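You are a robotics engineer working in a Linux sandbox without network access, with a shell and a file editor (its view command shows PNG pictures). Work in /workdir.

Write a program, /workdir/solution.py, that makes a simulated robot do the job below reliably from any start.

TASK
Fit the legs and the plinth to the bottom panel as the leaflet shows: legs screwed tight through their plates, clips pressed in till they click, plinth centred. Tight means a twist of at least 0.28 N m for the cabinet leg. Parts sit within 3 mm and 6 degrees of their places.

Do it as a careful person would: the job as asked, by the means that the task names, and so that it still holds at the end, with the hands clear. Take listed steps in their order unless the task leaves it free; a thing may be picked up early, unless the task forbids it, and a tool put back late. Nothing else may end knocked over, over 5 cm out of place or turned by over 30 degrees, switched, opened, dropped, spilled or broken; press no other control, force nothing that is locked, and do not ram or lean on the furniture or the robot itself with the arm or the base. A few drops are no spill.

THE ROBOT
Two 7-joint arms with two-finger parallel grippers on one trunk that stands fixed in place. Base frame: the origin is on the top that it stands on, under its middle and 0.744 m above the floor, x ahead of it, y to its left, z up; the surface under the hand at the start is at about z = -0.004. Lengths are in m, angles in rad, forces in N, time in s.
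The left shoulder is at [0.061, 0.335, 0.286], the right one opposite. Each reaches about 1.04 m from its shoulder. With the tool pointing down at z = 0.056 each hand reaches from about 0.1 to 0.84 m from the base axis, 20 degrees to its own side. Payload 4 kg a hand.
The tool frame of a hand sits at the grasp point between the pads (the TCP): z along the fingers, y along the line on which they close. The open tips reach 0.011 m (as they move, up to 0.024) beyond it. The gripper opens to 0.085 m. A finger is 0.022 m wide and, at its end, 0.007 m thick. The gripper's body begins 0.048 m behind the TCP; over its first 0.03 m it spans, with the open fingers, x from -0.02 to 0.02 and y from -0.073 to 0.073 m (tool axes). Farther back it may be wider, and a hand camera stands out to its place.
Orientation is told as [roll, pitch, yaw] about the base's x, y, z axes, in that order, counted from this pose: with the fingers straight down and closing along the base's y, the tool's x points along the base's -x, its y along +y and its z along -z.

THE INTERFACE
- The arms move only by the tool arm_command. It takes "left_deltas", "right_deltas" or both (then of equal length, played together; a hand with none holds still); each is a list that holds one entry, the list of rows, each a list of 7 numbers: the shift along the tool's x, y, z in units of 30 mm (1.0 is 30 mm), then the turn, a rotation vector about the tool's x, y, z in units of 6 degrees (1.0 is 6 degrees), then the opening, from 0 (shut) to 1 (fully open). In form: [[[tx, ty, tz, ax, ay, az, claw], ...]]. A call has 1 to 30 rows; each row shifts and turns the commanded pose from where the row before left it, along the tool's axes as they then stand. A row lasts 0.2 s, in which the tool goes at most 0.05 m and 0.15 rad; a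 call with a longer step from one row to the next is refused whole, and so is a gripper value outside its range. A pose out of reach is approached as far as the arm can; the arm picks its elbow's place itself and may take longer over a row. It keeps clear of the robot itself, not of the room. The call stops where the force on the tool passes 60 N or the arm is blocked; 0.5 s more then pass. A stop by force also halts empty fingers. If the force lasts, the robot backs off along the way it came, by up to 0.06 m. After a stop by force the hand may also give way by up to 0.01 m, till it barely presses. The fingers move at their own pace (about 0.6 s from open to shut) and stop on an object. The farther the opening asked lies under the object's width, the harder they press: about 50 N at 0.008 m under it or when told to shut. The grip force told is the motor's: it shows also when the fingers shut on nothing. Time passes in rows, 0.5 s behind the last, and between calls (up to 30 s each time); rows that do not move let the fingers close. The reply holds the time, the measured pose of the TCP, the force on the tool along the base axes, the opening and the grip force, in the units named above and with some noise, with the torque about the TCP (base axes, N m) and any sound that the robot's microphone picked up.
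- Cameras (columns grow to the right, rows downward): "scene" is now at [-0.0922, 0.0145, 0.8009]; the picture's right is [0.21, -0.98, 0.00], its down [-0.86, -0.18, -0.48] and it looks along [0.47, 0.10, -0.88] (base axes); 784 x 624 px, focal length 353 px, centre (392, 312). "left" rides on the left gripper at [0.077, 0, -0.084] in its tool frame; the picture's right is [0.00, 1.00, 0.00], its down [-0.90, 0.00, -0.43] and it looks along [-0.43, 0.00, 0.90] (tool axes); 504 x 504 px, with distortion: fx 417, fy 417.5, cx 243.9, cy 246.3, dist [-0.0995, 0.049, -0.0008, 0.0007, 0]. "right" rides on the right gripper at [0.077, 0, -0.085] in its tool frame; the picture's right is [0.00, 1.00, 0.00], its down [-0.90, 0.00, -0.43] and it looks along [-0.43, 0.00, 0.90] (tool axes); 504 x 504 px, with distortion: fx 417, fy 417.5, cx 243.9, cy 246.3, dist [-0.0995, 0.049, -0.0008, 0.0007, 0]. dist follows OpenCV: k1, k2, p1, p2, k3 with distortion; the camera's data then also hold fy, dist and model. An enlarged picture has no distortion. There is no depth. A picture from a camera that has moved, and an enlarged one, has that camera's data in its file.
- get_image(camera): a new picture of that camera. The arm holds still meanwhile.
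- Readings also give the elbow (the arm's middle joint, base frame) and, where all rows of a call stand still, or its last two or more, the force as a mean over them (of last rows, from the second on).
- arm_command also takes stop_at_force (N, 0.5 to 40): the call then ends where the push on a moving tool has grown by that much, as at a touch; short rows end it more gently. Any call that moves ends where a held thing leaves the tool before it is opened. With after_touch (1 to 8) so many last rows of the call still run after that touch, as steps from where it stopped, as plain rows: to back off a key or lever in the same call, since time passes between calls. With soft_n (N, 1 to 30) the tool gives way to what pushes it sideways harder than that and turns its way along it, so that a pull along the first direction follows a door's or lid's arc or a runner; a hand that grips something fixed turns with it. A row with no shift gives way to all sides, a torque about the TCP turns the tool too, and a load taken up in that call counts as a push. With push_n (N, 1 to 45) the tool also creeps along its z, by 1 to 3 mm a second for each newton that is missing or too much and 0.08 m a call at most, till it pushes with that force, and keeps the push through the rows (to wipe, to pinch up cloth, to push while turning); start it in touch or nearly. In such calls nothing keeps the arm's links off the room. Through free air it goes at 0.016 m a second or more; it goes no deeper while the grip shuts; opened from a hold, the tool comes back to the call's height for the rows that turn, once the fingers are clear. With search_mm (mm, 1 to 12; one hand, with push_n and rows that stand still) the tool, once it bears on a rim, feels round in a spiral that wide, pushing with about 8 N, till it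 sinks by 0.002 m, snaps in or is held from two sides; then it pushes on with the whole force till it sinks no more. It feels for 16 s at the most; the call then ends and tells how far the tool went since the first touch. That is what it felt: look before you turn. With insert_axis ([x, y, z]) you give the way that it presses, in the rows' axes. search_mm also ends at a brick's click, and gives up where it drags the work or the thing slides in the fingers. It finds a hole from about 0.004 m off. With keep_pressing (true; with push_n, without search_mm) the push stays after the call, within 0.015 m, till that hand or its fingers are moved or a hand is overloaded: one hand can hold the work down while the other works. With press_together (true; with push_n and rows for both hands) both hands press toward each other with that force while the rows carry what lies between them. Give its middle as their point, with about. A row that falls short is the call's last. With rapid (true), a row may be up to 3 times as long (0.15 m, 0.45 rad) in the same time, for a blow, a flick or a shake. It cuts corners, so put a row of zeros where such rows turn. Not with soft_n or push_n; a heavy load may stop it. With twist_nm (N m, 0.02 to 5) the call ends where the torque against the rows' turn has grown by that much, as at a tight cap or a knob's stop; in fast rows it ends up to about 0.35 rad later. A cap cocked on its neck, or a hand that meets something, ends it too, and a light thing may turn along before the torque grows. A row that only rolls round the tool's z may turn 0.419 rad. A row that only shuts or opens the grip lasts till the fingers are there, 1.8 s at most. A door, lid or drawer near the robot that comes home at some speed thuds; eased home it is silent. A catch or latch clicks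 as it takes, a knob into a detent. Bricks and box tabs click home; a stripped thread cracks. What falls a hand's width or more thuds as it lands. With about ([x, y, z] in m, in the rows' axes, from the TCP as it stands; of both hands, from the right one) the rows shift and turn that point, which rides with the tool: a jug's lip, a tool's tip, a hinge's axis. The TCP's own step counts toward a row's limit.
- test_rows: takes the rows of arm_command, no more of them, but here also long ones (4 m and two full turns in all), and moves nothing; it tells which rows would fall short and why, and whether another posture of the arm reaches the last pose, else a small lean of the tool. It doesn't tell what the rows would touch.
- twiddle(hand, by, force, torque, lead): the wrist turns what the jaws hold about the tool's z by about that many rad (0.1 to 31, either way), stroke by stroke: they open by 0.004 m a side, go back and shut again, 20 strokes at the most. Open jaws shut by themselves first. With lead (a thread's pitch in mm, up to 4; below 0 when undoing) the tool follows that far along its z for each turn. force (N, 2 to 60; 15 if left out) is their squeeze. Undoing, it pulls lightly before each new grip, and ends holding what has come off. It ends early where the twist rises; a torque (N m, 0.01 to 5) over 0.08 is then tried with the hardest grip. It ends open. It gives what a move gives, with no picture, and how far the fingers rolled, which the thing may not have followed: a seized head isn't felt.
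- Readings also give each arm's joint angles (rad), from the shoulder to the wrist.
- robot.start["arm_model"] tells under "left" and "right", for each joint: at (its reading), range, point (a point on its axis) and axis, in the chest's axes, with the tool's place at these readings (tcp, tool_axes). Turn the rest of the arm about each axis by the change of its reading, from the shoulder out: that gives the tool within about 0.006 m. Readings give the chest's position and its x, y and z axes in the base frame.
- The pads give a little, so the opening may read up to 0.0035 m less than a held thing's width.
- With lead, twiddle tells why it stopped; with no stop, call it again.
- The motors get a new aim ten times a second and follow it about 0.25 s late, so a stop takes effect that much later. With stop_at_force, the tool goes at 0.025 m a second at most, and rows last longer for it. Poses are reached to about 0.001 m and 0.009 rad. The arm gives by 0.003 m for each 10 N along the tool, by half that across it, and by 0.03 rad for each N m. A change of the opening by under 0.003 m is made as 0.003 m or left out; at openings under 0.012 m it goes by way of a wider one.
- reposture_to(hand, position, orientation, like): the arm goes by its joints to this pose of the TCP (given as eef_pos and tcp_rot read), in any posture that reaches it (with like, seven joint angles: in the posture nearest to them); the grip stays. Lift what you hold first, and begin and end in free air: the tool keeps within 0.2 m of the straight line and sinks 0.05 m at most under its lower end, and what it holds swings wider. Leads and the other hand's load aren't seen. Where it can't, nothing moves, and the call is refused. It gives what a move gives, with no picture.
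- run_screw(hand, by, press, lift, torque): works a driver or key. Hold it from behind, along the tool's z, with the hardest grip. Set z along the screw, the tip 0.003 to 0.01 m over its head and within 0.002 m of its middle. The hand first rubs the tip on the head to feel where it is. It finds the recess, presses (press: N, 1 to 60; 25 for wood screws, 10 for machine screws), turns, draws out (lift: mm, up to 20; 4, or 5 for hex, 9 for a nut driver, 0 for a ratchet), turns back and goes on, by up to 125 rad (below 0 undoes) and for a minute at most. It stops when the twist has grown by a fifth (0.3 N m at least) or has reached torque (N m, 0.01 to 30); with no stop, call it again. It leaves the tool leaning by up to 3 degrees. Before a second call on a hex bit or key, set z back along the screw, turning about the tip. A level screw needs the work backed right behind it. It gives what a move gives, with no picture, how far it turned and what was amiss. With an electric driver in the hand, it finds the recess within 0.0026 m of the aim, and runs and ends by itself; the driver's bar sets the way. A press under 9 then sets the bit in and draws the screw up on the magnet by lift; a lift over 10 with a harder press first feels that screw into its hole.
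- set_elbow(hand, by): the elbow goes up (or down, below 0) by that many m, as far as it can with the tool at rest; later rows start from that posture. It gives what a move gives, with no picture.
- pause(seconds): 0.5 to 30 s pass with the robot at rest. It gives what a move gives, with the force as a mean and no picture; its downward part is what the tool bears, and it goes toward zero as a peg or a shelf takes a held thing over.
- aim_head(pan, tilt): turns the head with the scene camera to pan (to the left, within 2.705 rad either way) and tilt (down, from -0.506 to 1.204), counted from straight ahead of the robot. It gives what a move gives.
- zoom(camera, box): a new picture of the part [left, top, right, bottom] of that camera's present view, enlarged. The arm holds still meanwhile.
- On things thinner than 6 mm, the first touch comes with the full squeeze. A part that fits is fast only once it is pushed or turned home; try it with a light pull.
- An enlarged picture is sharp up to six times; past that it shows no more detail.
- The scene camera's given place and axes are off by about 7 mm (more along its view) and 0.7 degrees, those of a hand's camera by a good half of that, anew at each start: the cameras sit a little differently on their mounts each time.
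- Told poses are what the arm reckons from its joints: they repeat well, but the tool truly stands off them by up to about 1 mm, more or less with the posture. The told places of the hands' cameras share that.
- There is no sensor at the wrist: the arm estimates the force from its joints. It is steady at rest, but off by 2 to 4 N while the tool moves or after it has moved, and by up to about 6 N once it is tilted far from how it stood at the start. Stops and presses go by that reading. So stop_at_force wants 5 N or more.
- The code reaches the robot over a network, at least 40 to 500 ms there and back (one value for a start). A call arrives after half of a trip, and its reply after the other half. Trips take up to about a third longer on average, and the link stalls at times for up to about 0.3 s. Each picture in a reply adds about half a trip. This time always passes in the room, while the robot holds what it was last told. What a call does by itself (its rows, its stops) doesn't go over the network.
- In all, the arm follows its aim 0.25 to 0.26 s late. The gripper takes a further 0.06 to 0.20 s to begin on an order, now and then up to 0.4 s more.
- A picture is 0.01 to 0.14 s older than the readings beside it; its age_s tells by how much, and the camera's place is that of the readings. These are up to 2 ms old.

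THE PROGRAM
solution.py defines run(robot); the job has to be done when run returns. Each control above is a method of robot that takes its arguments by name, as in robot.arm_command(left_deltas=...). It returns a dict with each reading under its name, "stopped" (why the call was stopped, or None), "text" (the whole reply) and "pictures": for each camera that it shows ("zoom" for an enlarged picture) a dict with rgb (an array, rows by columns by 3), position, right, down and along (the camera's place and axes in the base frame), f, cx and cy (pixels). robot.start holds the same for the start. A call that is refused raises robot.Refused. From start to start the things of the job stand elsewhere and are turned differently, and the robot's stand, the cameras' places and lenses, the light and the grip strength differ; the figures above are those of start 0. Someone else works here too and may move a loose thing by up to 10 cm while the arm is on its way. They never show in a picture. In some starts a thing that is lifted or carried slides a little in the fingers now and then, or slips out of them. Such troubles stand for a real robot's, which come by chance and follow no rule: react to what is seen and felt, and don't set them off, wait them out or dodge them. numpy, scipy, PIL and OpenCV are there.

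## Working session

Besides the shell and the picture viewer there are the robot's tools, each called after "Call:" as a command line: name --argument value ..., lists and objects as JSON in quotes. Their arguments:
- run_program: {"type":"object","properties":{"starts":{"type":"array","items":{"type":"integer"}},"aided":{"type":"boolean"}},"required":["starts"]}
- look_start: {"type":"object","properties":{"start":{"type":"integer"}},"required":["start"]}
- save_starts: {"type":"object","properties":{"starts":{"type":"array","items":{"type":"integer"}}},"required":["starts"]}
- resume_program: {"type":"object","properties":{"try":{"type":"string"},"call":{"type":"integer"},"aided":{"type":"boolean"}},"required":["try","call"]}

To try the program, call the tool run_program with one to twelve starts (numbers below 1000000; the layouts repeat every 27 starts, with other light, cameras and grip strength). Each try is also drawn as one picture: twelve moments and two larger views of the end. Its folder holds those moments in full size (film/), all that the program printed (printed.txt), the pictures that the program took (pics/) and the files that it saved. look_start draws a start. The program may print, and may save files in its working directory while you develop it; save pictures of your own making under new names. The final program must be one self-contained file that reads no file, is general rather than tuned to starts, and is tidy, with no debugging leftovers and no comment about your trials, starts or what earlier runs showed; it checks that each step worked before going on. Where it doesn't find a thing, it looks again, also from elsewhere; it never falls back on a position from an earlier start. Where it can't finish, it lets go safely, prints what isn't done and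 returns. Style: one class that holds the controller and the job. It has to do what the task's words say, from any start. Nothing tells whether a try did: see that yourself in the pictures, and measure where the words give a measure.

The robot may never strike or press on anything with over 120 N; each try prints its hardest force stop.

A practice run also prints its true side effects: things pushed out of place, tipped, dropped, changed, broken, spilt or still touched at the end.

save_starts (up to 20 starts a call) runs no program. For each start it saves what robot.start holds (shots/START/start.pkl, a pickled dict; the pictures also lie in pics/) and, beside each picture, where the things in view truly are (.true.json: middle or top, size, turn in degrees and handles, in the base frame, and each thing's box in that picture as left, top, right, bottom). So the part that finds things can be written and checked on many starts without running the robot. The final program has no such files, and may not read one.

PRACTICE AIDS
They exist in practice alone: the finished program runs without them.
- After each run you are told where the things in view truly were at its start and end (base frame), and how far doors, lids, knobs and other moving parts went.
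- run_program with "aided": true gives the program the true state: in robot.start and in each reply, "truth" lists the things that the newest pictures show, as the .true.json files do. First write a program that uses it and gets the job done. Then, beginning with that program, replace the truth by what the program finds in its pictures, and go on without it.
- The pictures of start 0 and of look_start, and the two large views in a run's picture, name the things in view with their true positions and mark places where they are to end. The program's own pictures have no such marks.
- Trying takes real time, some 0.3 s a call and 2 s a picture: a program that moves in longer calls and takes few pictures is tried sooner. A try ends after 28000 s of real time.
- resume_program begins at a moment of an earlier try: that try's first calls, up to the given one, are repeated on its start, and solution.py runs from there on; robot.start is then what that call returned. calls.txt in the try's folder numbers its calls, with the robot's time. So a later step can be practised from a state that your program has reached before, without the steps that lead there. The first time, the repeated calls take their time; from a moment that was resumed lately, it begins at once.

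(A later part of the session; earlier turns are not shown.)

```bash
cd /workdir && cat src/m_robot.py
```

```text
# ---------------------------------------------------------------- the robot and its job

HOVER = 0.075
PANEL_THICKNESS = 0.016
PANEL_SHARE = 0.4
HELD_SHARE = 0.35
THREAD_TURN = 19.0
TIGHT = 0.48
FULL_PUSH = 50
CRAMPED = 0.14
STEREO_STEPS = np.array([(0, 0, 0), (0.12, -0.07, 0), (-0.07, -0.12, 0)])
SWINGS = np.array([0, 0.3, -0.3, 0.65, -0.65])
FOLDS = [(-0.15, 0, 1.75, 0, 1.4), (0.15, 0, 1.2, 0, 1.7), (0.12, 0, 0.5, 0, 1.0), (0.45, 0, 0.7, 0, 1.7)]
UPRIGHT = (-0.1, 0, 0.4, 0, 0.3)


class PlinthBaseJob:
    """Drives the two arms through the leaflet's steps. A step that goes wrong raises RuntimeError."""

    def __init__(self, robot):
        self.robot = robot
        self.state = dict(robot.start)
        chest = shift(self.state["chest position"])
        self.arm = {hand: make_arm(self.state["arm_model"][hand], chest) for hand in HANDS}
        self.opening = dict.fromkeys(HANDS, FULL_OPENING)
        self.held = dict.fromkeys(HANDS)
        self.first = {camera: make_view(picture) for camera, picture in self.state["pictures"].items()}
        self.told_mount = {hand: inverse(self.tool(hand)) @ self.first[hand].pose for hand in HANDS}
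        self.mount = dict(self.told_mount)
        self.bench = None
        self.top = 0.0
        self.heights = np.full(MAP_SIZE, TALLEST, np.float32)
        self.things = []
        self.panel = None
        self.mirages = []
        self.clicks = 0
        self.mishaps = 0
        self.reviewed = set()
        self.random = np.random.default_rng(0)
        self.field = distance_field(self.heights)

    # ------------------------------------------------------------ readings and plain moves

    def call(self, name, **arguments):
        try:
            reply = getattr(self.robot, name)(**arguments)
        except self.robot.Refused as refusal:
            raise RuntimeError(f"{name} was refused: {refusal}") from None
        self.state.update(reply)
        self.clicks += any(word in str(reply.get("heard")) for word in ("snap", "click"))
        return reply

    def tool(self, hand):
        pose = shift(self.state[hand + "_eef_pos"])
        pose[:3, :3] = Rotation.from_euler("xyz", self.state[hand + "_tcp_rot"]).as_matrix()
        return pose @ FINGERS_DOWN

    def posture(self, hand):
        return np.array(self.state[hand + "_joint angles"])

    def gap(self, hand):
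        return self.state[hand + "_opening"]

    def force(self, hand):
        return np.array(self.state[hand + "_force"])

    def follow(self, hand, poses, **options):
        """Take the tool through the poses, one in each row; returns why it was stopped, if so."""
        claw = min(self.opening[hand] / FULL_OPENING, 1.0)
        rows = [[*map(float, place_of(step) / 0.03), *map(float, turn_of(step) / np.radians(6)), float(claw)]
                for step in inverse(np.array([self.tool(hand), *poses[:-1]])) @ poses]
        for first in range(0, len(rows), 30):
            reply = self.call("arm_command", **{hand + "_deltas": [rows[first:first + 30]]}, **options)
            if reply["stopped"]:
                return reply["stopped"]
        return None

    def line(self, hand, goal, pace=0.04, **options):
        """Go straight to a tool pose, by at most pace a row."""
        start = self.tool(hand)
        change = inverse(start) @ goal
        count = int(max(length(place_of(change)) / pace, length(turn_of(change)) / 0.13)) + 1
        share = np.linspace(0, 1, count + 1)[1:]
        return self.follow(hand, start @ shift(share[:, None] * place_of(change)) @ turn(turn_of(change), share), **options)

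    def glide(self, hand, goal, pace=0.04):
        """A straight move through free air."""
        stopped = self.line(hand, goal, pace)
        if stopped:
            raise RuntimeError(stopped)

    def grip(self, hand, opening):
        self.opening[hand] = min(opening, FULL_OPENING)
        self.follow(hand, [self.tool(hand)])

    # ------------------------------------------------------------ keeping clear

    def map_obstacles(self, *without):
        heights = self.heights.copy()
        for arm in self.arm.values():
            stamp(heights, SHAPES["column foot"], shift(arm.points[0] * [1, 1, 0]))
        for part in self.things:
            if not any(part is other for other in without):
                stamp(heights, SHAPES[part.kind], shift(-self.top * Z) @ part.pose)
        self.field = distance_field(heights)

    def moving_balls(self, hand, postures, balls):
        places, tools = forward(self.arm[hand], postures)
        return np.concatenate([link_balls(places), carried_balls(balls, tools)], 1)

    def body_balls(self, hand):
        return self.moving_balls(hand, self.posture(hand)[None], self.load_balls(hand))[0]

    def load_balls(self, hand):
        """Balls in the tool's frame for the hand as it is now, with what it holds."""
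        balls, held = hand_balls(self.gap(hand)), self.held[hand]
        if held is None:
            return balls
        shape = SHAPES[held.kind]
        skin = apply(held.pose, shape.edge[::4] if held.kind == "plinth" else shape.skin[:60])
        return np.vstack([balls, np.c_[skin, np.full(len(skin), 0.0101 if held.kind == "plinth" else 0.005)]])

    def room_gap(self, balls):
        """For each set of balls (n, m, 4) the least gap to the wall, the mast and the things on the bench."""
        things = field_gap(self.field, balls - [0, 0, self.top, 0])
        wall = self.bench.back - 0.015 - balls[..., :3] @ self.bench.way - balls[..., 3]
        over = balls[..., 2] - self.top - balls[..., 3]
        over = np.where(balls[..., 3] < 0.0045, (over - 0.001) * 10, over)
        return np.minimum(np.minimum(np.minimum(things, wall), over).min(1), ball_gap(balls, MAST_BALLS))

    def hand_gap(self, balls, poses):
        """For each tool pose, the least gap that the hand keeps to all that stands fixed."""
        columns, gaps = np.vstack([column_balls(arm) for arm in self.arm.values()]), []
        for batch in np.array_split(poses, len(poses) // 500 + 1):
            placed, guard = carried_balls(balls, batch), carried_balls(GUARD_BALLS, batch)
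            gaps.append(np.min([self.room_gap(placed), ball_gap(placed, columns), 2 * ball_gap(guard, columns)], 0))
        return np.concatenate(gaps)

    def arm_gap(self, hand, postures, balls=None):
        """The least gap that the arm keeps in each posture; with balls, also the hand, and to the other arm."""
        other = other_hand(hand)
        places, tools = forward(self.arm[hand], postures)
        links = link_balls(places)
        wrist = np.c_[places[:, 5], np.full(len(places), 0.058)][:, None]
        gap = np.minimum(self.room_gap(links[:, 1:]),
                         ball_gap(np.concatenate([links, wrist], 1), column_balls(self.arm[other], 0.4)))
        if balls is None:
            return gap
        if self.held[hand]:
            gap = np.minimum(gap, (place_of(tools) @ self.bench.way - self.bench.front) / 4)
        moving = np.concatenate([links, carried_balls(balls, tools)], 1)
        return np.minimum(np.minimum(gap, self.hand_gap(balls, tools)), ball_gap(moving, self.body_balls(other)) - 0.02)

    def best_posture(self, hand, paths):
        """For tool paths (n, k, 4, 4): the posture to begin each in, and its cost (infinite where there is none)."""
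        count, stops = paths.shape[:2]
        poses = np.broadcast_to(paths[:, None], (count, len(SWINGS), stops, 4, 4)).reshape(-1, 4, 4)
        angles, room = solve_posture(self.arm[hand], poses, np.tile(np.repeat(SWINGS, stops), count))
        angles, room = angles.reshape(-1, stops, 7), room.reshape(-1, stops).min(1)
        fine = (room > 0.03) & (np.abs(np.diff(angles, axis=1)).max((1, 2), initial=0) < 1.0)
        cost = np.full(len(angles), np.inf)
        if fine.any():
            gap = self.arm_gap(hand, angles[fine].reshape(-1, 7)).reshape(-1, stops).min(1)
            straight_wrist = (0.35 - np.abs(angles[fine, :, 5]).min(1)).clip(0)
            cost[fine] = (np.where(gap > 0.012, 40 * (0.045 - gap).clip(0), np.inf) + 6 * (0.25 - room[fine]).clip(0)
                          + 3 * straight_wrist)
        cost = cost.reshape(count, -1) + np.abs(SWINGS) + self.doubt(len(SWINGS))
        best = cost.argmin(1)
        return angles.reshape(count, -1, stops, 7)[np.arange(count), best, 0], cost.min(1) + self.doubt(count) + self.doubt()

    def doubt(self, count=None):
        """Chance costs that grow with the mishaps in a row, so that another way gets its turn."""
        return 0.7 * min(self.mishaps, 4) * self.random.uniform(size=count)

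    def effort(self, hand, postures):
        return 0.15 * np.abs(postures - self.posture(hand)).max(-1)

    def route(self, hand, goal):
        """Postures that lead to the goal by clear, straight joint moves; none if there is no way."""
        arm, start = self.arm[hand], self.posture(hand)
        nodes = [start, goal]
        for end in (start, goal):
            for height in (0.06, 0.14, 0.25, 0.36):
                raised = shift(height * Z) @ forward(arm, end[None])[1]
                options = solve_posture(arm, np.repeat(raised, len(SWINGS), 0), SWINGS)[0]
                nodes.append(options[length(options - end).argmin()])
            nodes += [np.r_[end[0] + aside, fold * arm.sense[1:6], end[6]]
                      for fold in (FOLDS[0], FOLDS[1], UPRIGHT) for aside in (-0.35, 0, 0.35)]
        shares = (self.random.uniform(0, 1, (120, 1)) + self.random.normal(0, 0.25, (120, 7))).clip(0, 1)
        strays = self.random.normal([0, -0.4, 0, 0, 0, 0, 0], [0.3, 0.3, 0.1, 0.35, 0.3, 0.4, 0.1], (120, 7))
        return self.link_up(hand, [*nodes, *start + (goal - start) * shares + strays]) or self.link_up(hand, nodes)

    def link_up(self, hand, nodes):
        """The shortest clear chain of the postures from the first to the second."""
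        arm, balls = self.arm[hand], self.load_balls(hand)
        nodes = np.array(nodes).clip(arm.low + 0.01, arm.high - 0.01)
        gaps = self.arm_gap(hand, nodes, balls)
        if gaps[1] < -0.004:
            return []
        keep = (gaps > 0.03) | (np.arange(len(nodes)) < 2)
        nodes, gaps = nodes[keep], gaps[keep]
        apart = np.abs(nodes[:, None] - nodes[None])
        costs, cleared = apart.max(2) + 0.1 * apart.sum(2) + 0.4, set()
        for _ in range(250):
            before = dijkstra(costs, indices=0, return_predecessors=True)[1]
            if before[1] < 0:
                break
            chain = [1]
            while chain[0] != 0:
                chain.insert(0, before[chain[0]])
            for a, b in zip(chain, chain[1:]):
                if (a, b) not in cleared:
                    way = np.linspace(nodes[a], nodes[b], int(apart[a, b].max() / 0.04) + 3)
                    gone = np.linspace(0, apart[a, b].max(), len(way))
                    wanted = np.minimum(gaps[a] + 0.04 * gone, gaps[b] + 0.04 * gone[::-1]).clip(None, 0.024) - 0.004
                    if (self.arm_gap(hand, way, balls) < wanted).any():
                        costs[a, b] = costs[b, a] = np.inf
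                        break
                    cleared.add((a, b))
            else:
                return list(nodes[chain[1:]])
        return []

    def swing_to(self, hand, goal):
        """A straight joint move, in halves where the tool would stray far from a straight line or it is refused."""
        start = self.posture(hand)
        poses = forward(self.arm[hand], np.linspace(start, goal, 21))[1]
        path = place_of(poses)
        stray = length(path - np.linspace(path[0], path[-1], 21)).max()
        if stray < 0.16 and path[:, 2].min() > path[[0, -1], 2].min() - 0.035:
            angles = Rotation.from_matrix((poses[-1] @ FINGERS_DOWN)[:3, :3]).as_euler("xyz")
            try:
                stopped = self.call("reposture_to", hand=hand, position=path[-1].tolist(), orientation=angles.tolist(),
                                    like=goal.tolist())["stopped"]
            except RuntimeError:
                if np.abs(goal - start).max() < 0.5:
                    raise
            else:
                if stopped:
                    raise RuntimeError(stopped)
                return
        self.swing_to(hand, (start + goal) / 2)
        self.swing_to(hand, goal)

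    def travel(self, hand, goal):
        nodes = self.route(hand, goal)
        for node in nodes:
            self.swing_to(hand, node)
        return bool(nodes)

    def make_room(self, hand, wanted):
        """Fold the arm away from the sets of balls, above all from the last, with as little travel as will do."""
        arm, now = self.arm[hand], self.posture(hand)
        options = np.array([[bearing, *fold, 0] for bearing in np.arange(-2.8, 2.9, 0.2) for fold in FOLDS]) * arm.sense
        options[:, 6] = now[6].clip(-2.5, 2.5)
        balls = self.load_balls(hand)
        options = np.vstack([now, options[self.arm_gap(hand, options, balls) > 0.035]])
        folded, wanted = self.moving_balls(hand, options, balls[balls[:, 3] > 0.01]), wanted[:, wanted[0, :, 3] > 0.01]
        apart, at_last = ball_gap(folded, np.vstack(wanted)), ball_gap(folded, wanted[-1])
        cost = np.abs(options - now).max(1) + 12 * (0.2 - apart).clip(0) + 4 * (apart < 0.05) + 60 * (0.14 - at_last).clip(0)
        for goal in options[np.argsort(cost)[:6]]:
            if np.abs(goal - now).max() < 0.1 or self.travel(hand, goal):
                return

    def go(self, hand, goal, alone=True):
        """Bring the arm to a posture. If it is to be alone there, the other one gives way first."""
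        moving = self.moving_balls(hand, np.linspace(self.posture(hand), goal, 12), self.load_balls(hand))
        gaps = ball_gap(moving, self.body_balls(other_hand(hand)))
        if alone and (gaps[3:].min() < 0.05 or gaps[-1] < 0.14):
            self.make_room(other_hand(hand), moving)
        if not self.travel(hand, goal):
            raise RuntimeError(f"no clear way for the {hand} arm")

    # ------------------------------------------------------------ looking

    def robot_balls(self, camera):
        """The balls of the robot that may hide something from a camera, but for those of its own hand."""
        balls = [MAST_BALLS[:-1] if camera == "scene" else MAST_BALLS]
        for hand in HANDS:
            links = link_balls(forward(self.arm[hand], self.posture(hand)[None])[0])[0]
            balls += [column_balls(self.arm[hand]), links if hand == camera else self.body_balls(hand)]
        return np.vstack(balls)

    def look(self, camera, points=None):
        """A picture, enlarged round the points if there are any, with what the robot hides marked blind."""
        size = self.first[camera].size
        low, high = np.zeros(2), size
        if points is not None:
            lens = SimpleNamespace(pose=self.tool(camera) @ self.mount[camera], f=0.98 * self.first[camera].f,
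                                   centre=self.first[camera].centre)
            pixels = project(lens, points).clip(0, size)
            side = min(max(np.ptp(pixels, axis=0).max() + 30, 110), size.min())
            low = ((pixels.min(0) + pixels.max(0) - side) / 2).clip(0, size - side)
            high = low + side
        picture = self.call("zoom", camera=camera, box=[int(v) for v in (*low, *high)])["pictures"]["zoom"]
        if camera == "scene":
            view = make_view(picture)
        else:
            view = make_view(picture, inverse(self.told_mount[camera]) @ self.mount[camera])
            view.tool = view.pose @ inverse(self.mount[camera])
            for corners in finger_blocks(self.gap(camera)):
                hide(view, apply(view.tool, corners))
        hide_balls(view, self.robot_balls(camera))
        return view

    def calibrate(self, hand):
        """Find how the hand's camera truly sits, from where it sees the finger pads."""
        self.grip(hand, 0.06)
        pads, tool = make_pads(self.gap(hand)), self.tool(hand)
        view = self.look(hand)
        view.blind[:] = 0
        index, _, normals, _ = drawn_edges(pads, view.tool, view)
        shifts = grid(0.012, 0.012, 0.016, step=0.0012) @ view.pose[:3, :3].T
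        scores = score_shifts(edge_maps(scaled(view.colour, 0.4)), 0.4, view, apply(view.tool, pads.edge[index]),
                              direction_layers(normals), shifts)
        slack = np.diag([0.004 ** -2] * 3 + [0.015 ** -2] * 3)
        fits = [fit_pose(pads, guess, [view], (2, 1.5, 1, 0.7, 0.7), slack)
                for guess in shift(shifts[np.argsort(-scores)[:8]]) @ view.tool]
        pose = max(fits, key=lambda fit: fit[1])[0]
        self.mount[hand] = inverse(pose) @ view.pose
        views = [self.look(hand, apply(tool, corners)) for corners in pads.pieces]
        for view in views:
            view.blind[:] = 0
        pose, share = fit_pose(pads, views[0].tool, views, (0.8, 0.6, 0.4, 0.3, 0.25, 0.25), slack)
        self.mount[hand] = inverse(pose) @ views[0].pose
        self.grip(hand, FULL_OPENING)
        return share

    def find_wall(self):
        views = []
        for pan in (-0.9, 0.0, 0.9):
            self.call("aim_head", pan=pan, tilt=1.15)
            views.append(self.look("scene"))
        self.bench = find_bench(views)

    def find_viewpoint(self, target, distance):
        """The hand and posture that put a camera most nearly over the target, with room to shift about."""
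        leans = [(0, 0)] + list(itertools.product((0.2, 0.4, 0.65), np.arange(8) * np.pi / 4))
        lean, bearing, roll = np.array([(*pair, r) for pair in leans for r in np.arange(12) * np.pi / 6]).T
        cameras = (shift(target) @ turn(Z, bearing) @ turn(Y, lean) @ turn(Z, roll - bearing) @ shift(distance * Z)
                   @ turn(X, np.pi - 0.08))
        sight = target + np.linspace(0.15, 1, 12)[:, None] * (place_of(cameras) - target)[:, None]
        sight = np.concatenate([sight, np.full(sight.shape[:2] + (1,), 0.02)], -1)
        fixed = np.vstack([MAST_BALLS] + [column_balls(arm) for arm in self.arm.values()])
        hidden = (np.minimum(field_gap(self.field, sight[:, 2:] - [0, 0, self.top, 0]).min(1), ball_gap(sight, fixed)) < 0)
        options = []
        for hand in HANDS:
            paths = cameras[:, None] @ shift(STEREO_STEPS * distance) @ inverse(self.mount[hand])
            gap = self.hand_gap(hand_balls(FULL_OPENING), paths.reshape(-1, 4, 4)).reshape(len(paths), -1).min(1)
            clear = np.flatnonzero(gap > 0.02)
            if len(clear):
                postures, cost = self.best_posture(hand, paths[clear])
                cost += 2 * lean[clear] + 5 * hidden[clear] + length(target - self.arm[hand].points[0])
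                cost += 1.7 * self.effort(hand, postures) + 3 * bool(self.held[hand])
                options.append((cost.min(), hand, postures[cost.argmin()]))
        cost, hand, posture = min(options, key=lambda option: option[0], default=(np.inf, None, None))
        if cost == np.inf:
            raise RuntimeError("no camera can be brought over that place")
        return hand, posture

    def scan(self, target, distance):
        hand, posture = self.find_viewpoint(target, distance)
        self.go(hand, posture)
        if self.opening[hand] < FULL_OPENING and self.held[hand] is None:
            self.grip(hand, FULL_OPENING)
        camera = self.tool(hand) @ self.mount[hand]
        views = [self.look(hand)]
        for step in STEREO_STEPS[1:] * distance:
            self.glide(hand, camera @ shift(step) @ inverse(self.mount[hand]))
            views.append(self.look(hand))
        return views

    def survey(self, centre, half, distance):
        """Scan the bench on either side of a point, each time where the most is still unseen."""
        spots = grid(half, 0.35, 0, step=0.025) @ [self.bench.along, self.bench.way, Z]
        spots += (centre @ self.bench.along) * self.bench.along + (self.bench.back - 0.385) * self.bench.way
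        nearness = np.exp(-(length(spots[:, None] - spots) / (0.4 * distance)) ** 4)
        unseen, target = np.ones(len(spots)), centre
        while (nearness @ unseen).max() > 80 * distance ** 2:
            target = spots[(nearness @ unseen * (1 - 0.3 * length(spots - target))).argmax()]
            unseen[length(spots - target) < 0.08] = 0
            nearness[length(spots - target) < 0.1] = 0
            try:
                views = self.scan(target + 0.03 * Z, distance)
            except RuntimeError:
                continue
            unseen[in_sight(views[0], project(views[0], spots), 12)] = 0
            yield views
```

```bash
cd /workdir && cat src/d_room.py src/g_grasps.py
```

```text
# ---------------------------------------------------------------- the room

BENCH_DEPTH = 0.8
TALLEST = 0.28
LEAFLET_SLOPE = 1.9
CELL = 0.0025
MAP_CORNER = np.array([-0.5, -1.25])
MAP_SIZE = (680, 1000)
LEVELS = np.array([6, 10, 14, 16, 19, 22, 25, 28, 32, 36, 40, 44, 52, 64, 82, 92, 104, 125, 155, 195, 240, 280]) * 1e-3


def cell_of(points):
    index = np.floor((points[..., :2] - MAP_CORNER) / CELL).astype(int).clip(0, np.subtract(MAP_SIZE, 1))
    return index[..., 0], index[..., 1]


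def cells_round(low, high):
    """The slices of the height map that cover a box, and the middles of their cells."""
    (i0, j0), (i1, j1) = cell_of(low), cell_of(high)
    return np.s_[i0:i1 + 1, j0:j1 + 1], (np.moveaxis(np.mgrid[i0:i1 + 1, j0:j1 + 1], 0, -1) + 0.5) * CELL + MAP_CORNER


def stamp(heights, shape, pose):
    """Raise the height map to the top of a shape."""
    for corners, planes in zip(shape.pieces, shape.solids):
        corners, planes = apply(pose, corners), planes @ inverse(pose)
        box, middles = cells_round(corners.min(0), corners.max(0))
        rate = np.where(np.abs(planes[:, 2]) < 1e-6, 1e-6, planes[:, 2])
        at = -(middles @ planes[:, :2].T + planes[:, 3]) / rate
        top, bottom = at[..., rate > 0].min(-1), at[..., rate < 0].max(-1)
        heights[box] = np.maximum(heights[box], np.where(top >= bottom, top, 0))


def distance_field(heights):
    """For each cell and level, how far (mm) it is to the nearest thing that stands so high."""
    limits = (LEVELS + np.r_[0.003, LEVELS[:-1]]) / 2
    slices = [cv2.convertScaleAbs(cv2.distanceTransform((heights < limit).astype(np.uint8), cv2.DIST_L2, 5).clip(0, 100),
                                  alpha=CELL * 1e3) for limit in limits]
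    return cv2.merge(slices)


def field_gap(field, balls):
    """The gap between each ball, its height counted from the bench, and the things in the height map."""
    aside = (field[cell_of(balls)].astype(np.float32) * 1e-3 - CELL / 2).clip(0)
    above = (balls[..., 2:3] - LEVELS).astype(np.float32).clip(0)
    return np.sqrt((aside ** 2 + above ** 2).min(-1)) - balls[..., 3]


def find_bench(views):
    """The bench is a reddish strip: the way toward the wall, and how far along it its two edges lie."""
    cell = 0.006
    xs, ys = np.meshgrid(np.arange(-0.6, 1.3, cell), np.arange(-1.3, 1.3, cell), indexing="ij")
    ground = np.stack([xs, ys, 0 * xs], -1)
    slope, count = np.zeros(xs.shape + (2,)), np.zeros(xs.shape)
    for view in views:
        pixels = project(view, ground)
        seen = cv2.erode(in_sight(view, pixels).astype(np.uint8), np.ones((7, 7))) > 0
        warmth = cv2.GaussianBlur(sample(cv2.GaussianBlur(view.colour, (0, 0), 1), pixels) @ [0, 1, 0.25], (0, 0), 1)
        slope += np.stack(np.gradient(warmth), -1) * seen[..., None]
        count += seen
    slope /= np.maximum(count, 1)[..., None]
    strong = length(slope) > 0.006
    spots, rising, weight = ground[strong], unit(slope[strong]), np.minimum(length(slope[strong]) / 0.02, 1)
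    marks = np.arange(-0.5, 1.0, cell)
    options = []
    for angle in np.radians(np.arange(-80, 80, 0.5)):
        way = np.array([np.cos(angle), np.sin(angle), 0])
        agree = rising @ way[:2]
        votes = np.histogram(spots @ way, marks, weights=weight * np.sign(agree) * (np.abs(agree) > 0.95))[0]
        votes = np.convolve(votes, [1, 2, 3, 2, 1], "same")
        middle = marks[:-1] + cell / 2
        depth = middle[None] - middle[:, None]
        score = np.sqrt(votes.clip(0))[:, None] + np.sqrt((-votes).clip(0))[None]
        score *= (np.abs(depth - BENCH_DEPTH) < 0.035) & (middle[:, None] < 0.05)
        front, back = np.unravel_index(score.argmax(), score.shape)
        options.append((score.max(), angle, middle[front], middle[back]))
    _, angle, front, back = max(options)
    return SimpleNamespace(way=turn(Z, angle)[:3, 0], along=turn(Z, angle)[:3, 1], front=front, back=back)


def smooth_costs(costs, image):
    """Semi-global matching: each pixel's costs, plus those of the cheapest ways to it along its row and column."""
    total = np.zeros_like(costs)
    for order, step in itertools.product(((0, 1, 2), (1, 0, 2)), (1, -1)):
        lines, sums, shades = (array.transpose(order)[::step] for array in (costs, total, image))
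        jumps = (30 + 330 * np.exp(-length(np.diff(shades, axis=0)) / 0.05)).astype(np.int16)[..., None]
        way = lines[0].copy()
        for line, result, jump in zip(lines[1:], sums[1:], jumps):
            way -= way.min(1, keepdims=True)
            near = cv2.erode(way, np.ones((1, 3), np.uint8))
            way = line + np.minimum(np.minimum(way, near + 14), jump)
            result += way
    return total


def stereo_heights(views, levels):
    """For each pixel of the first view, at half size: the level where the views agree best, and if that is sure."""
    def warp(view, height):
        lens = np.array([[view.f, 0, view.centre[0] - 0.5], [0, view.f, view.centre[1] - 0.5], [0, 0, 2]])
        return lens @ (inverse(view.pose) @ shift(height * Z))[:3, [0, 1, 3]]

    def features(view):
        small = scaled(cv2.GaussianBlur(view.colour, (0, 0), 1.0), 0.5)
        slopes = [cv2.Sobel(small[..., 0], cv2.CV_32F, k, 1 - k, scale=0.25) for k in (1, 0)]
        blind = cv2.dilate(view.blind, np.ones((5, 5)))[::2, ::2] > 0
        layers = [12 * slope / (np.abs(slope) + 0.025) + 40 * slope for slope in slopes] + [90 * small[..., 1], 50 * small[..., 2]]
        return small, np.where(blind[..., None], np.float32(1e4), cv2.merge(layers))

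    (image, first), *others = map(features, views)
    costs, shared = [], []
    for height in levels:
        back = np.linalg.inv(warp(views[0], height))
        apart = np.array([cv2.transform(cv2.absdiff(first, cv2.warpPerspective(
            layers, warp(view, height) @ back, first.shape[1::-1], flags=cv2.INTER_LINEAR | cv2.WARP_INVERSE_MAP,
            borderValue=(1e4,) * 4)), np.ones((1, 4))) for view, (_, layers) in zip(views[1:], others)])
        valid = (apart < 500) & (first[..., 0] < 500)
        apart = np.where(valid, np.minimum(apart, 36), np.float32(9))
        costs.append(cv2.blur(apart.min(0) + apart.mean(0), (3, 3)).astype(np.int16))
        shared.append(valid.any(0))
    costs = np.stack(costs, -1)
    best = cv2.medianBlur(smooth_costs(costs, image).argmin(2).astype(np.uint8), 3)
    rows, columns = np.indices(best.shape)
    sure = np.array(shared)[best, rows, columns] & shared[0] & (cv2.blur(costs[rows, columns, best], (5, 5)) < 36)
    rough = cv2.morphologyEx(image[..., 0], cv2.MORPH_GRADIENT, np.ones((3, 3))) > 0.12
    rough = cv2.dilate((rough & sure).astype(np.uint8), np.ones((7, 7))) > 0
    sure &= cv2.filterSpeckles(np.where(sure, best.astype(np.int16), -9), -9, 40, 2)[0] >= 0
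    return levels[best], sure, rough


def scan_points(views, bench):
    """The points of the surfaces that three views from near one another show."""
    eye = place_of(views[0].pose)[2]
    levels = eye - 1 / np.arange(1 / (eye + 0.022), 1 / max(eye - TALLEST, 0.45 * eye), 0.012 / eye)
    heights, sure, rough = stereo_heights(views, levels)
    pixels = pixel_grid(heights.shape) * 2 + 0.5
    depth = back_project(views[0], pixels, 0) @ bench.way
    sure &= (depth > bench.front + 0.01) & (rough | (depth < bench.back - 0.03))
    return back_project(views[0], pixels, heights)[sure]


def height_map(points, bench, things):
    """How high each cell is filled by other than the known things; a wide unseen area counts as high."""
    heights = np.full(MAP_SIZE, -1, np.float32)
    np.maximum.at(heights, cell_of(points), np.where(points[:, 2] > 0.024, points[:, 2], 0))
    away, nearest = distance_transform_edt(heights < 0, CELL, return_indices=True)
    heights = cv2.medianBlur(heights[tuple(nearest)], 5)
    modelled = np.zeros_like(heights)
    for thing in things:
        stamp(modelled, SHAPES[thing.kind], shift(0.03 * Z) @ thing.pose)
    heights[heights < cv2.dilate(modelled, np.ones((21, 21)))] = 0
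    middles = cells_round(-9 * (X + Y), 9 * (X + Y))[1]
    depth, along = middles @ bench.way[:2], middles @ bench.along[:2]
    _, labels, sizes, _ = cv2.connectedComponentsWithStats((heights > 0).astype(np.uint8))
    heights[sizes[labels, cv2.CC_STAT_AREA] * CELL ** 2 < 0.004] = 0
    for label in np.unique(labels[(np.abs(heights - 0.09) < 0.02) & (depth > bench.back - 0.22)]):
        # A leaflet leans on toward the wall, also where its top was out of sight.
        face = (labels == label) & (heights > 0.04) & (heights < 0.12)
        foot = np.median((depth - heights / LEAFLET_SLOPE)[face & (depth < np.percentile(depth[face], 10) + 0.07)])
        first, last = np.percentile(along[face], (0.5, 99.5))
        wedge = (along > first - 0.01) & (along < last + 0.01)
        heights = np.maximum(heights, wedge * (depth - foot + 0.008) * LEAFLET_SLOPE)
    return (np.maximum(heights, 3 * (away - 0.07)).clip(0, TALLEST) * (depth > bench.front)).astype(np.float32)


def tall_only(heights):
    """The height map without its low patches, which may be heaps of small parts."""
    return heights * (cv2.dilate(heights, np.ones((41, 41))) > 0.07)


# ---------------------------------------------------------------- grasps and seats

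def make_grasps(rows):
    """Grasps from rows of: the point gripped (mm), the jaws' turn, the tilt about them, width, cost, fit for fitting."""
    points, jaws, tilt, width, cost, final = map(np.array, zip(*rows))
    back = (0.009 - finger_reach(width * 1e-3))[:, None] * Z
    poses = shift(points * 1e-3) @ turn(np.radians(jaws)) @ turn(Y, np.radians(tilt)) @ FINGERS_DOWN @ shift(back)
    return SimpleNamespace(pose=poses, width=width * 1e-3, cost=cost, final=final)


# A positive tilt leans the hand so that its camera is on top.
GRASPS = {
    "plate": make_grasps(
        [((0, 0, 13.3 + 4 * np.cos(np.radians(tilt)) + 6 * abs(np.sin(np.radians(tilt)))), bearing * Z, tilt, 34,
          abs(tilt - 10) / 60 + 0.8 * max(np.cos(np.radians(bearing)) + 0.3, 0), -30 <= tilt <= 60)
         for bearing in range(0, 360, 15) for tilt in (-80, -30, -15, 0, 15, 30, 45, 60, 80)]
        + [((0, 0, 3), bearing * Z, tilt, 48, 1.5, False)
           for bearing in (-40, 0, 40, 140, 180, 220) for tilt in range(90, 271, 30)]),
    "leg": make_grasps(
        [((0, 0, 57), 0 * Z, tilt, 41.4, abs(tilt + 35) / 100, -50 <= tilt <= -10) for tilt in range(-130, 131, 10)]
        + [((0, 0, 22), 0 * Z, tilt, 30, 1.5, False) for tilt in (-120, -90, -60, 60, 90, 120, 140)]
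        + [((0, 0, -14), 0 * Z, tilt, 7.8, 2.5, False) for tilt in (-120, -90, 90, 120, 140)]
        + [((0, -14.5, 32), 90 * X, 0, 64, 3, False), ((0, 14.5, 32), -90 * X, 0, 64, 3, False)]),
    "clip": make_grasps(
        [(place_of(turn(Z, np.radians(bearing)) @ turn(Y, np.radians(tilt)), out * Z) + 12 * Z, bearing * Z, tilt, width,
          out / 10 + 0.5 * (tilt < 0), -45 <= tilt <= 65)
         for bearing, width in ((90, 34), (0, 19)) for tilt in range(-180, 180, 10) for out in (3, 6.5, 10)]
        + [(place_of(turn(X, np.radians(roll)) @ turn(Y, np.radians(tilt)), 3 * Z) + 8.5 * Z, roll * X, tilt, 31, 2, False)
           for roll in (-90, 90) for tilt in range(-90, 90, 15)]),
    "plinth": make_grasps(
        [((x, 0, 60), 0 * Z, tilt, 10, abs(x) / 60 + abs(tilt) / 40, True)
         for x in (-60, -30, 0, 30, 60) for tilt in (-30, -15, 0, 15, 30, 45)]
        + [((x, -5.5, 38), 90 * X, tilt, 76, 1 + abs(x) / 60, False) for x in (-30, 0, 30) for tilt in (0, 20)]),
}
TWISTS = make_grasps([((0, 0, 52), 0 * Z, tilt, 41.4, abs(tilt) / 12, True) for tilt in (0, -10, 10, -20, 20, 30)])
PRESSES = make_grasps([((0, 0, 34.5 + abs(tilt) / 6), bearing * Z, tilt, 0, abs(bearing - 90) / 60 + abs(tilt) / 8, True)
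                       for bearing in (45, 70, 90, 110, 135) for tilt in (0, -8, 8, -16, 16, 24)])
# How a part may be approached: the play beside each finger, the hand's turn out of line, and the added cost.
APPROACHES = ([(0.007, 0 * X, 0), (0.0025, 0 * X, 1)]
              + [(0.005, vector, 6) for vector in grid(0.26, 0, 0.26, step=0.25) if vector.any()])
SAME_WAYS = {"plate": turn(Z, [0]), "leg": turn(Z, np.arange(24) * np.pi / 12),
             "clip": turn(Z, [0, np.pi]), "plinth": turn(Z, [0, np.pi])}
SEATS = {"plate": shift(SOCKETS) @ turn(Z, np.pi * (SOCKETS[:, 0] < 0)), "leg": shift(SOCKETS + 0.02 * Z),
         "clip": shift(CLIP_SEATS), "plinth": shift([CLIP_SEATS.mean(0) + 0.004 * Z])}
# How far a part goes into its seat, and how far it still stands out before it is made fast.
DEPTH = {"plate": 0.008, "leg": 0.032, "clip": 0.007, "plinth": 0.02}
PROUD = {"plate": 0.0, "leg": 0.004, "clip": 0.001, "plinth": 0.0}
# The offsets from its seat at which a part is tried, one after the other.
AROUND = shift(lathe([(0.0015, 0), (0.003, 0)], sides=6))
MISSES = {"plate": [*turn(Z, [0, 0, 0.05, -0.05]), *AROUND[:6]], "leg": [*turn(Z, [0, 0]), *AROUND],
          "clip": [*turn(Z, [0, 0]), *AROUND], "plinth": shift(np.outer([0, 1, -1, 2, -2, 3, -3, 4, -4], 0.0007 * Y))}


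def lifted(tools, height):
    """The tool poses, raised along the way up between the jaws."""
    jaws = tools[..., :3, 1]
    return shift(height * unit(Z - jaws * jaws[..., 2:])) @ tools


def askew(grasps, vector):
    """The grasps, turned about the middle between the pads; a light part comes round as the fingers shut."""
    pads = shift(np.outer(finger_reach(grasps.width) - 0.009, Z))
    return SimpleNamespace(**{**vars(grasps), "pose": grasps.pose @ pads @ turn(vector) @ inverse(pads)})


def rolled_level(pose):
    """A leg's pose, turned about its own axis till its y is level."""
    return pose @ turn(Z, np.arctan2(pose[2, 1], pose[2, 0]))


def gripping_balls(width, play):
    """The hand's balls, with the fingers both open by the play and shut on that width."""
    return np.vstack([hand_balls(min(width + 2 * play, FULL_OPENING)), hand_balls(width)[FINGER_TIPS]])


def passing_costs(kind, tool, width):
    """While one hand holds a part (tool: its pose on the part), the cost of the other's grasps, each way round."""
    grasps = GRASPS[kind]
    takers = SAME_WAYS[kind][:, None] @ grasps.pose
    facing, gap = takers[..., :3, 2] @ tool[:3, 2], np.zeros(takers.shape[:2])
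    giver = carried_balls(gripping_balls(width, 0.007), tool)
    for width in np.unique(grasps.width):
        some = (facing < 0.35) & (grasps.width == width)
        if some.any():
            gap[some] = ball_gap(carried_balls(gripping_balls(width, 0.007), takers[some]), giver)
    return np.where(gap > 0.003, 250 * (0.007 - gap).clip(0), np.inf) + 0.5 * np.abs(facing + 0.2) + 4.5


@functools.cache
def passing_table(kind):
    """The cost of a hand-over from each grasp to each other."""
    return np.array([passing_costs(kind, *grasp).min(0) for grasp in zip(GRASPS[kind].pose, GRASPS[kind].width)])
```

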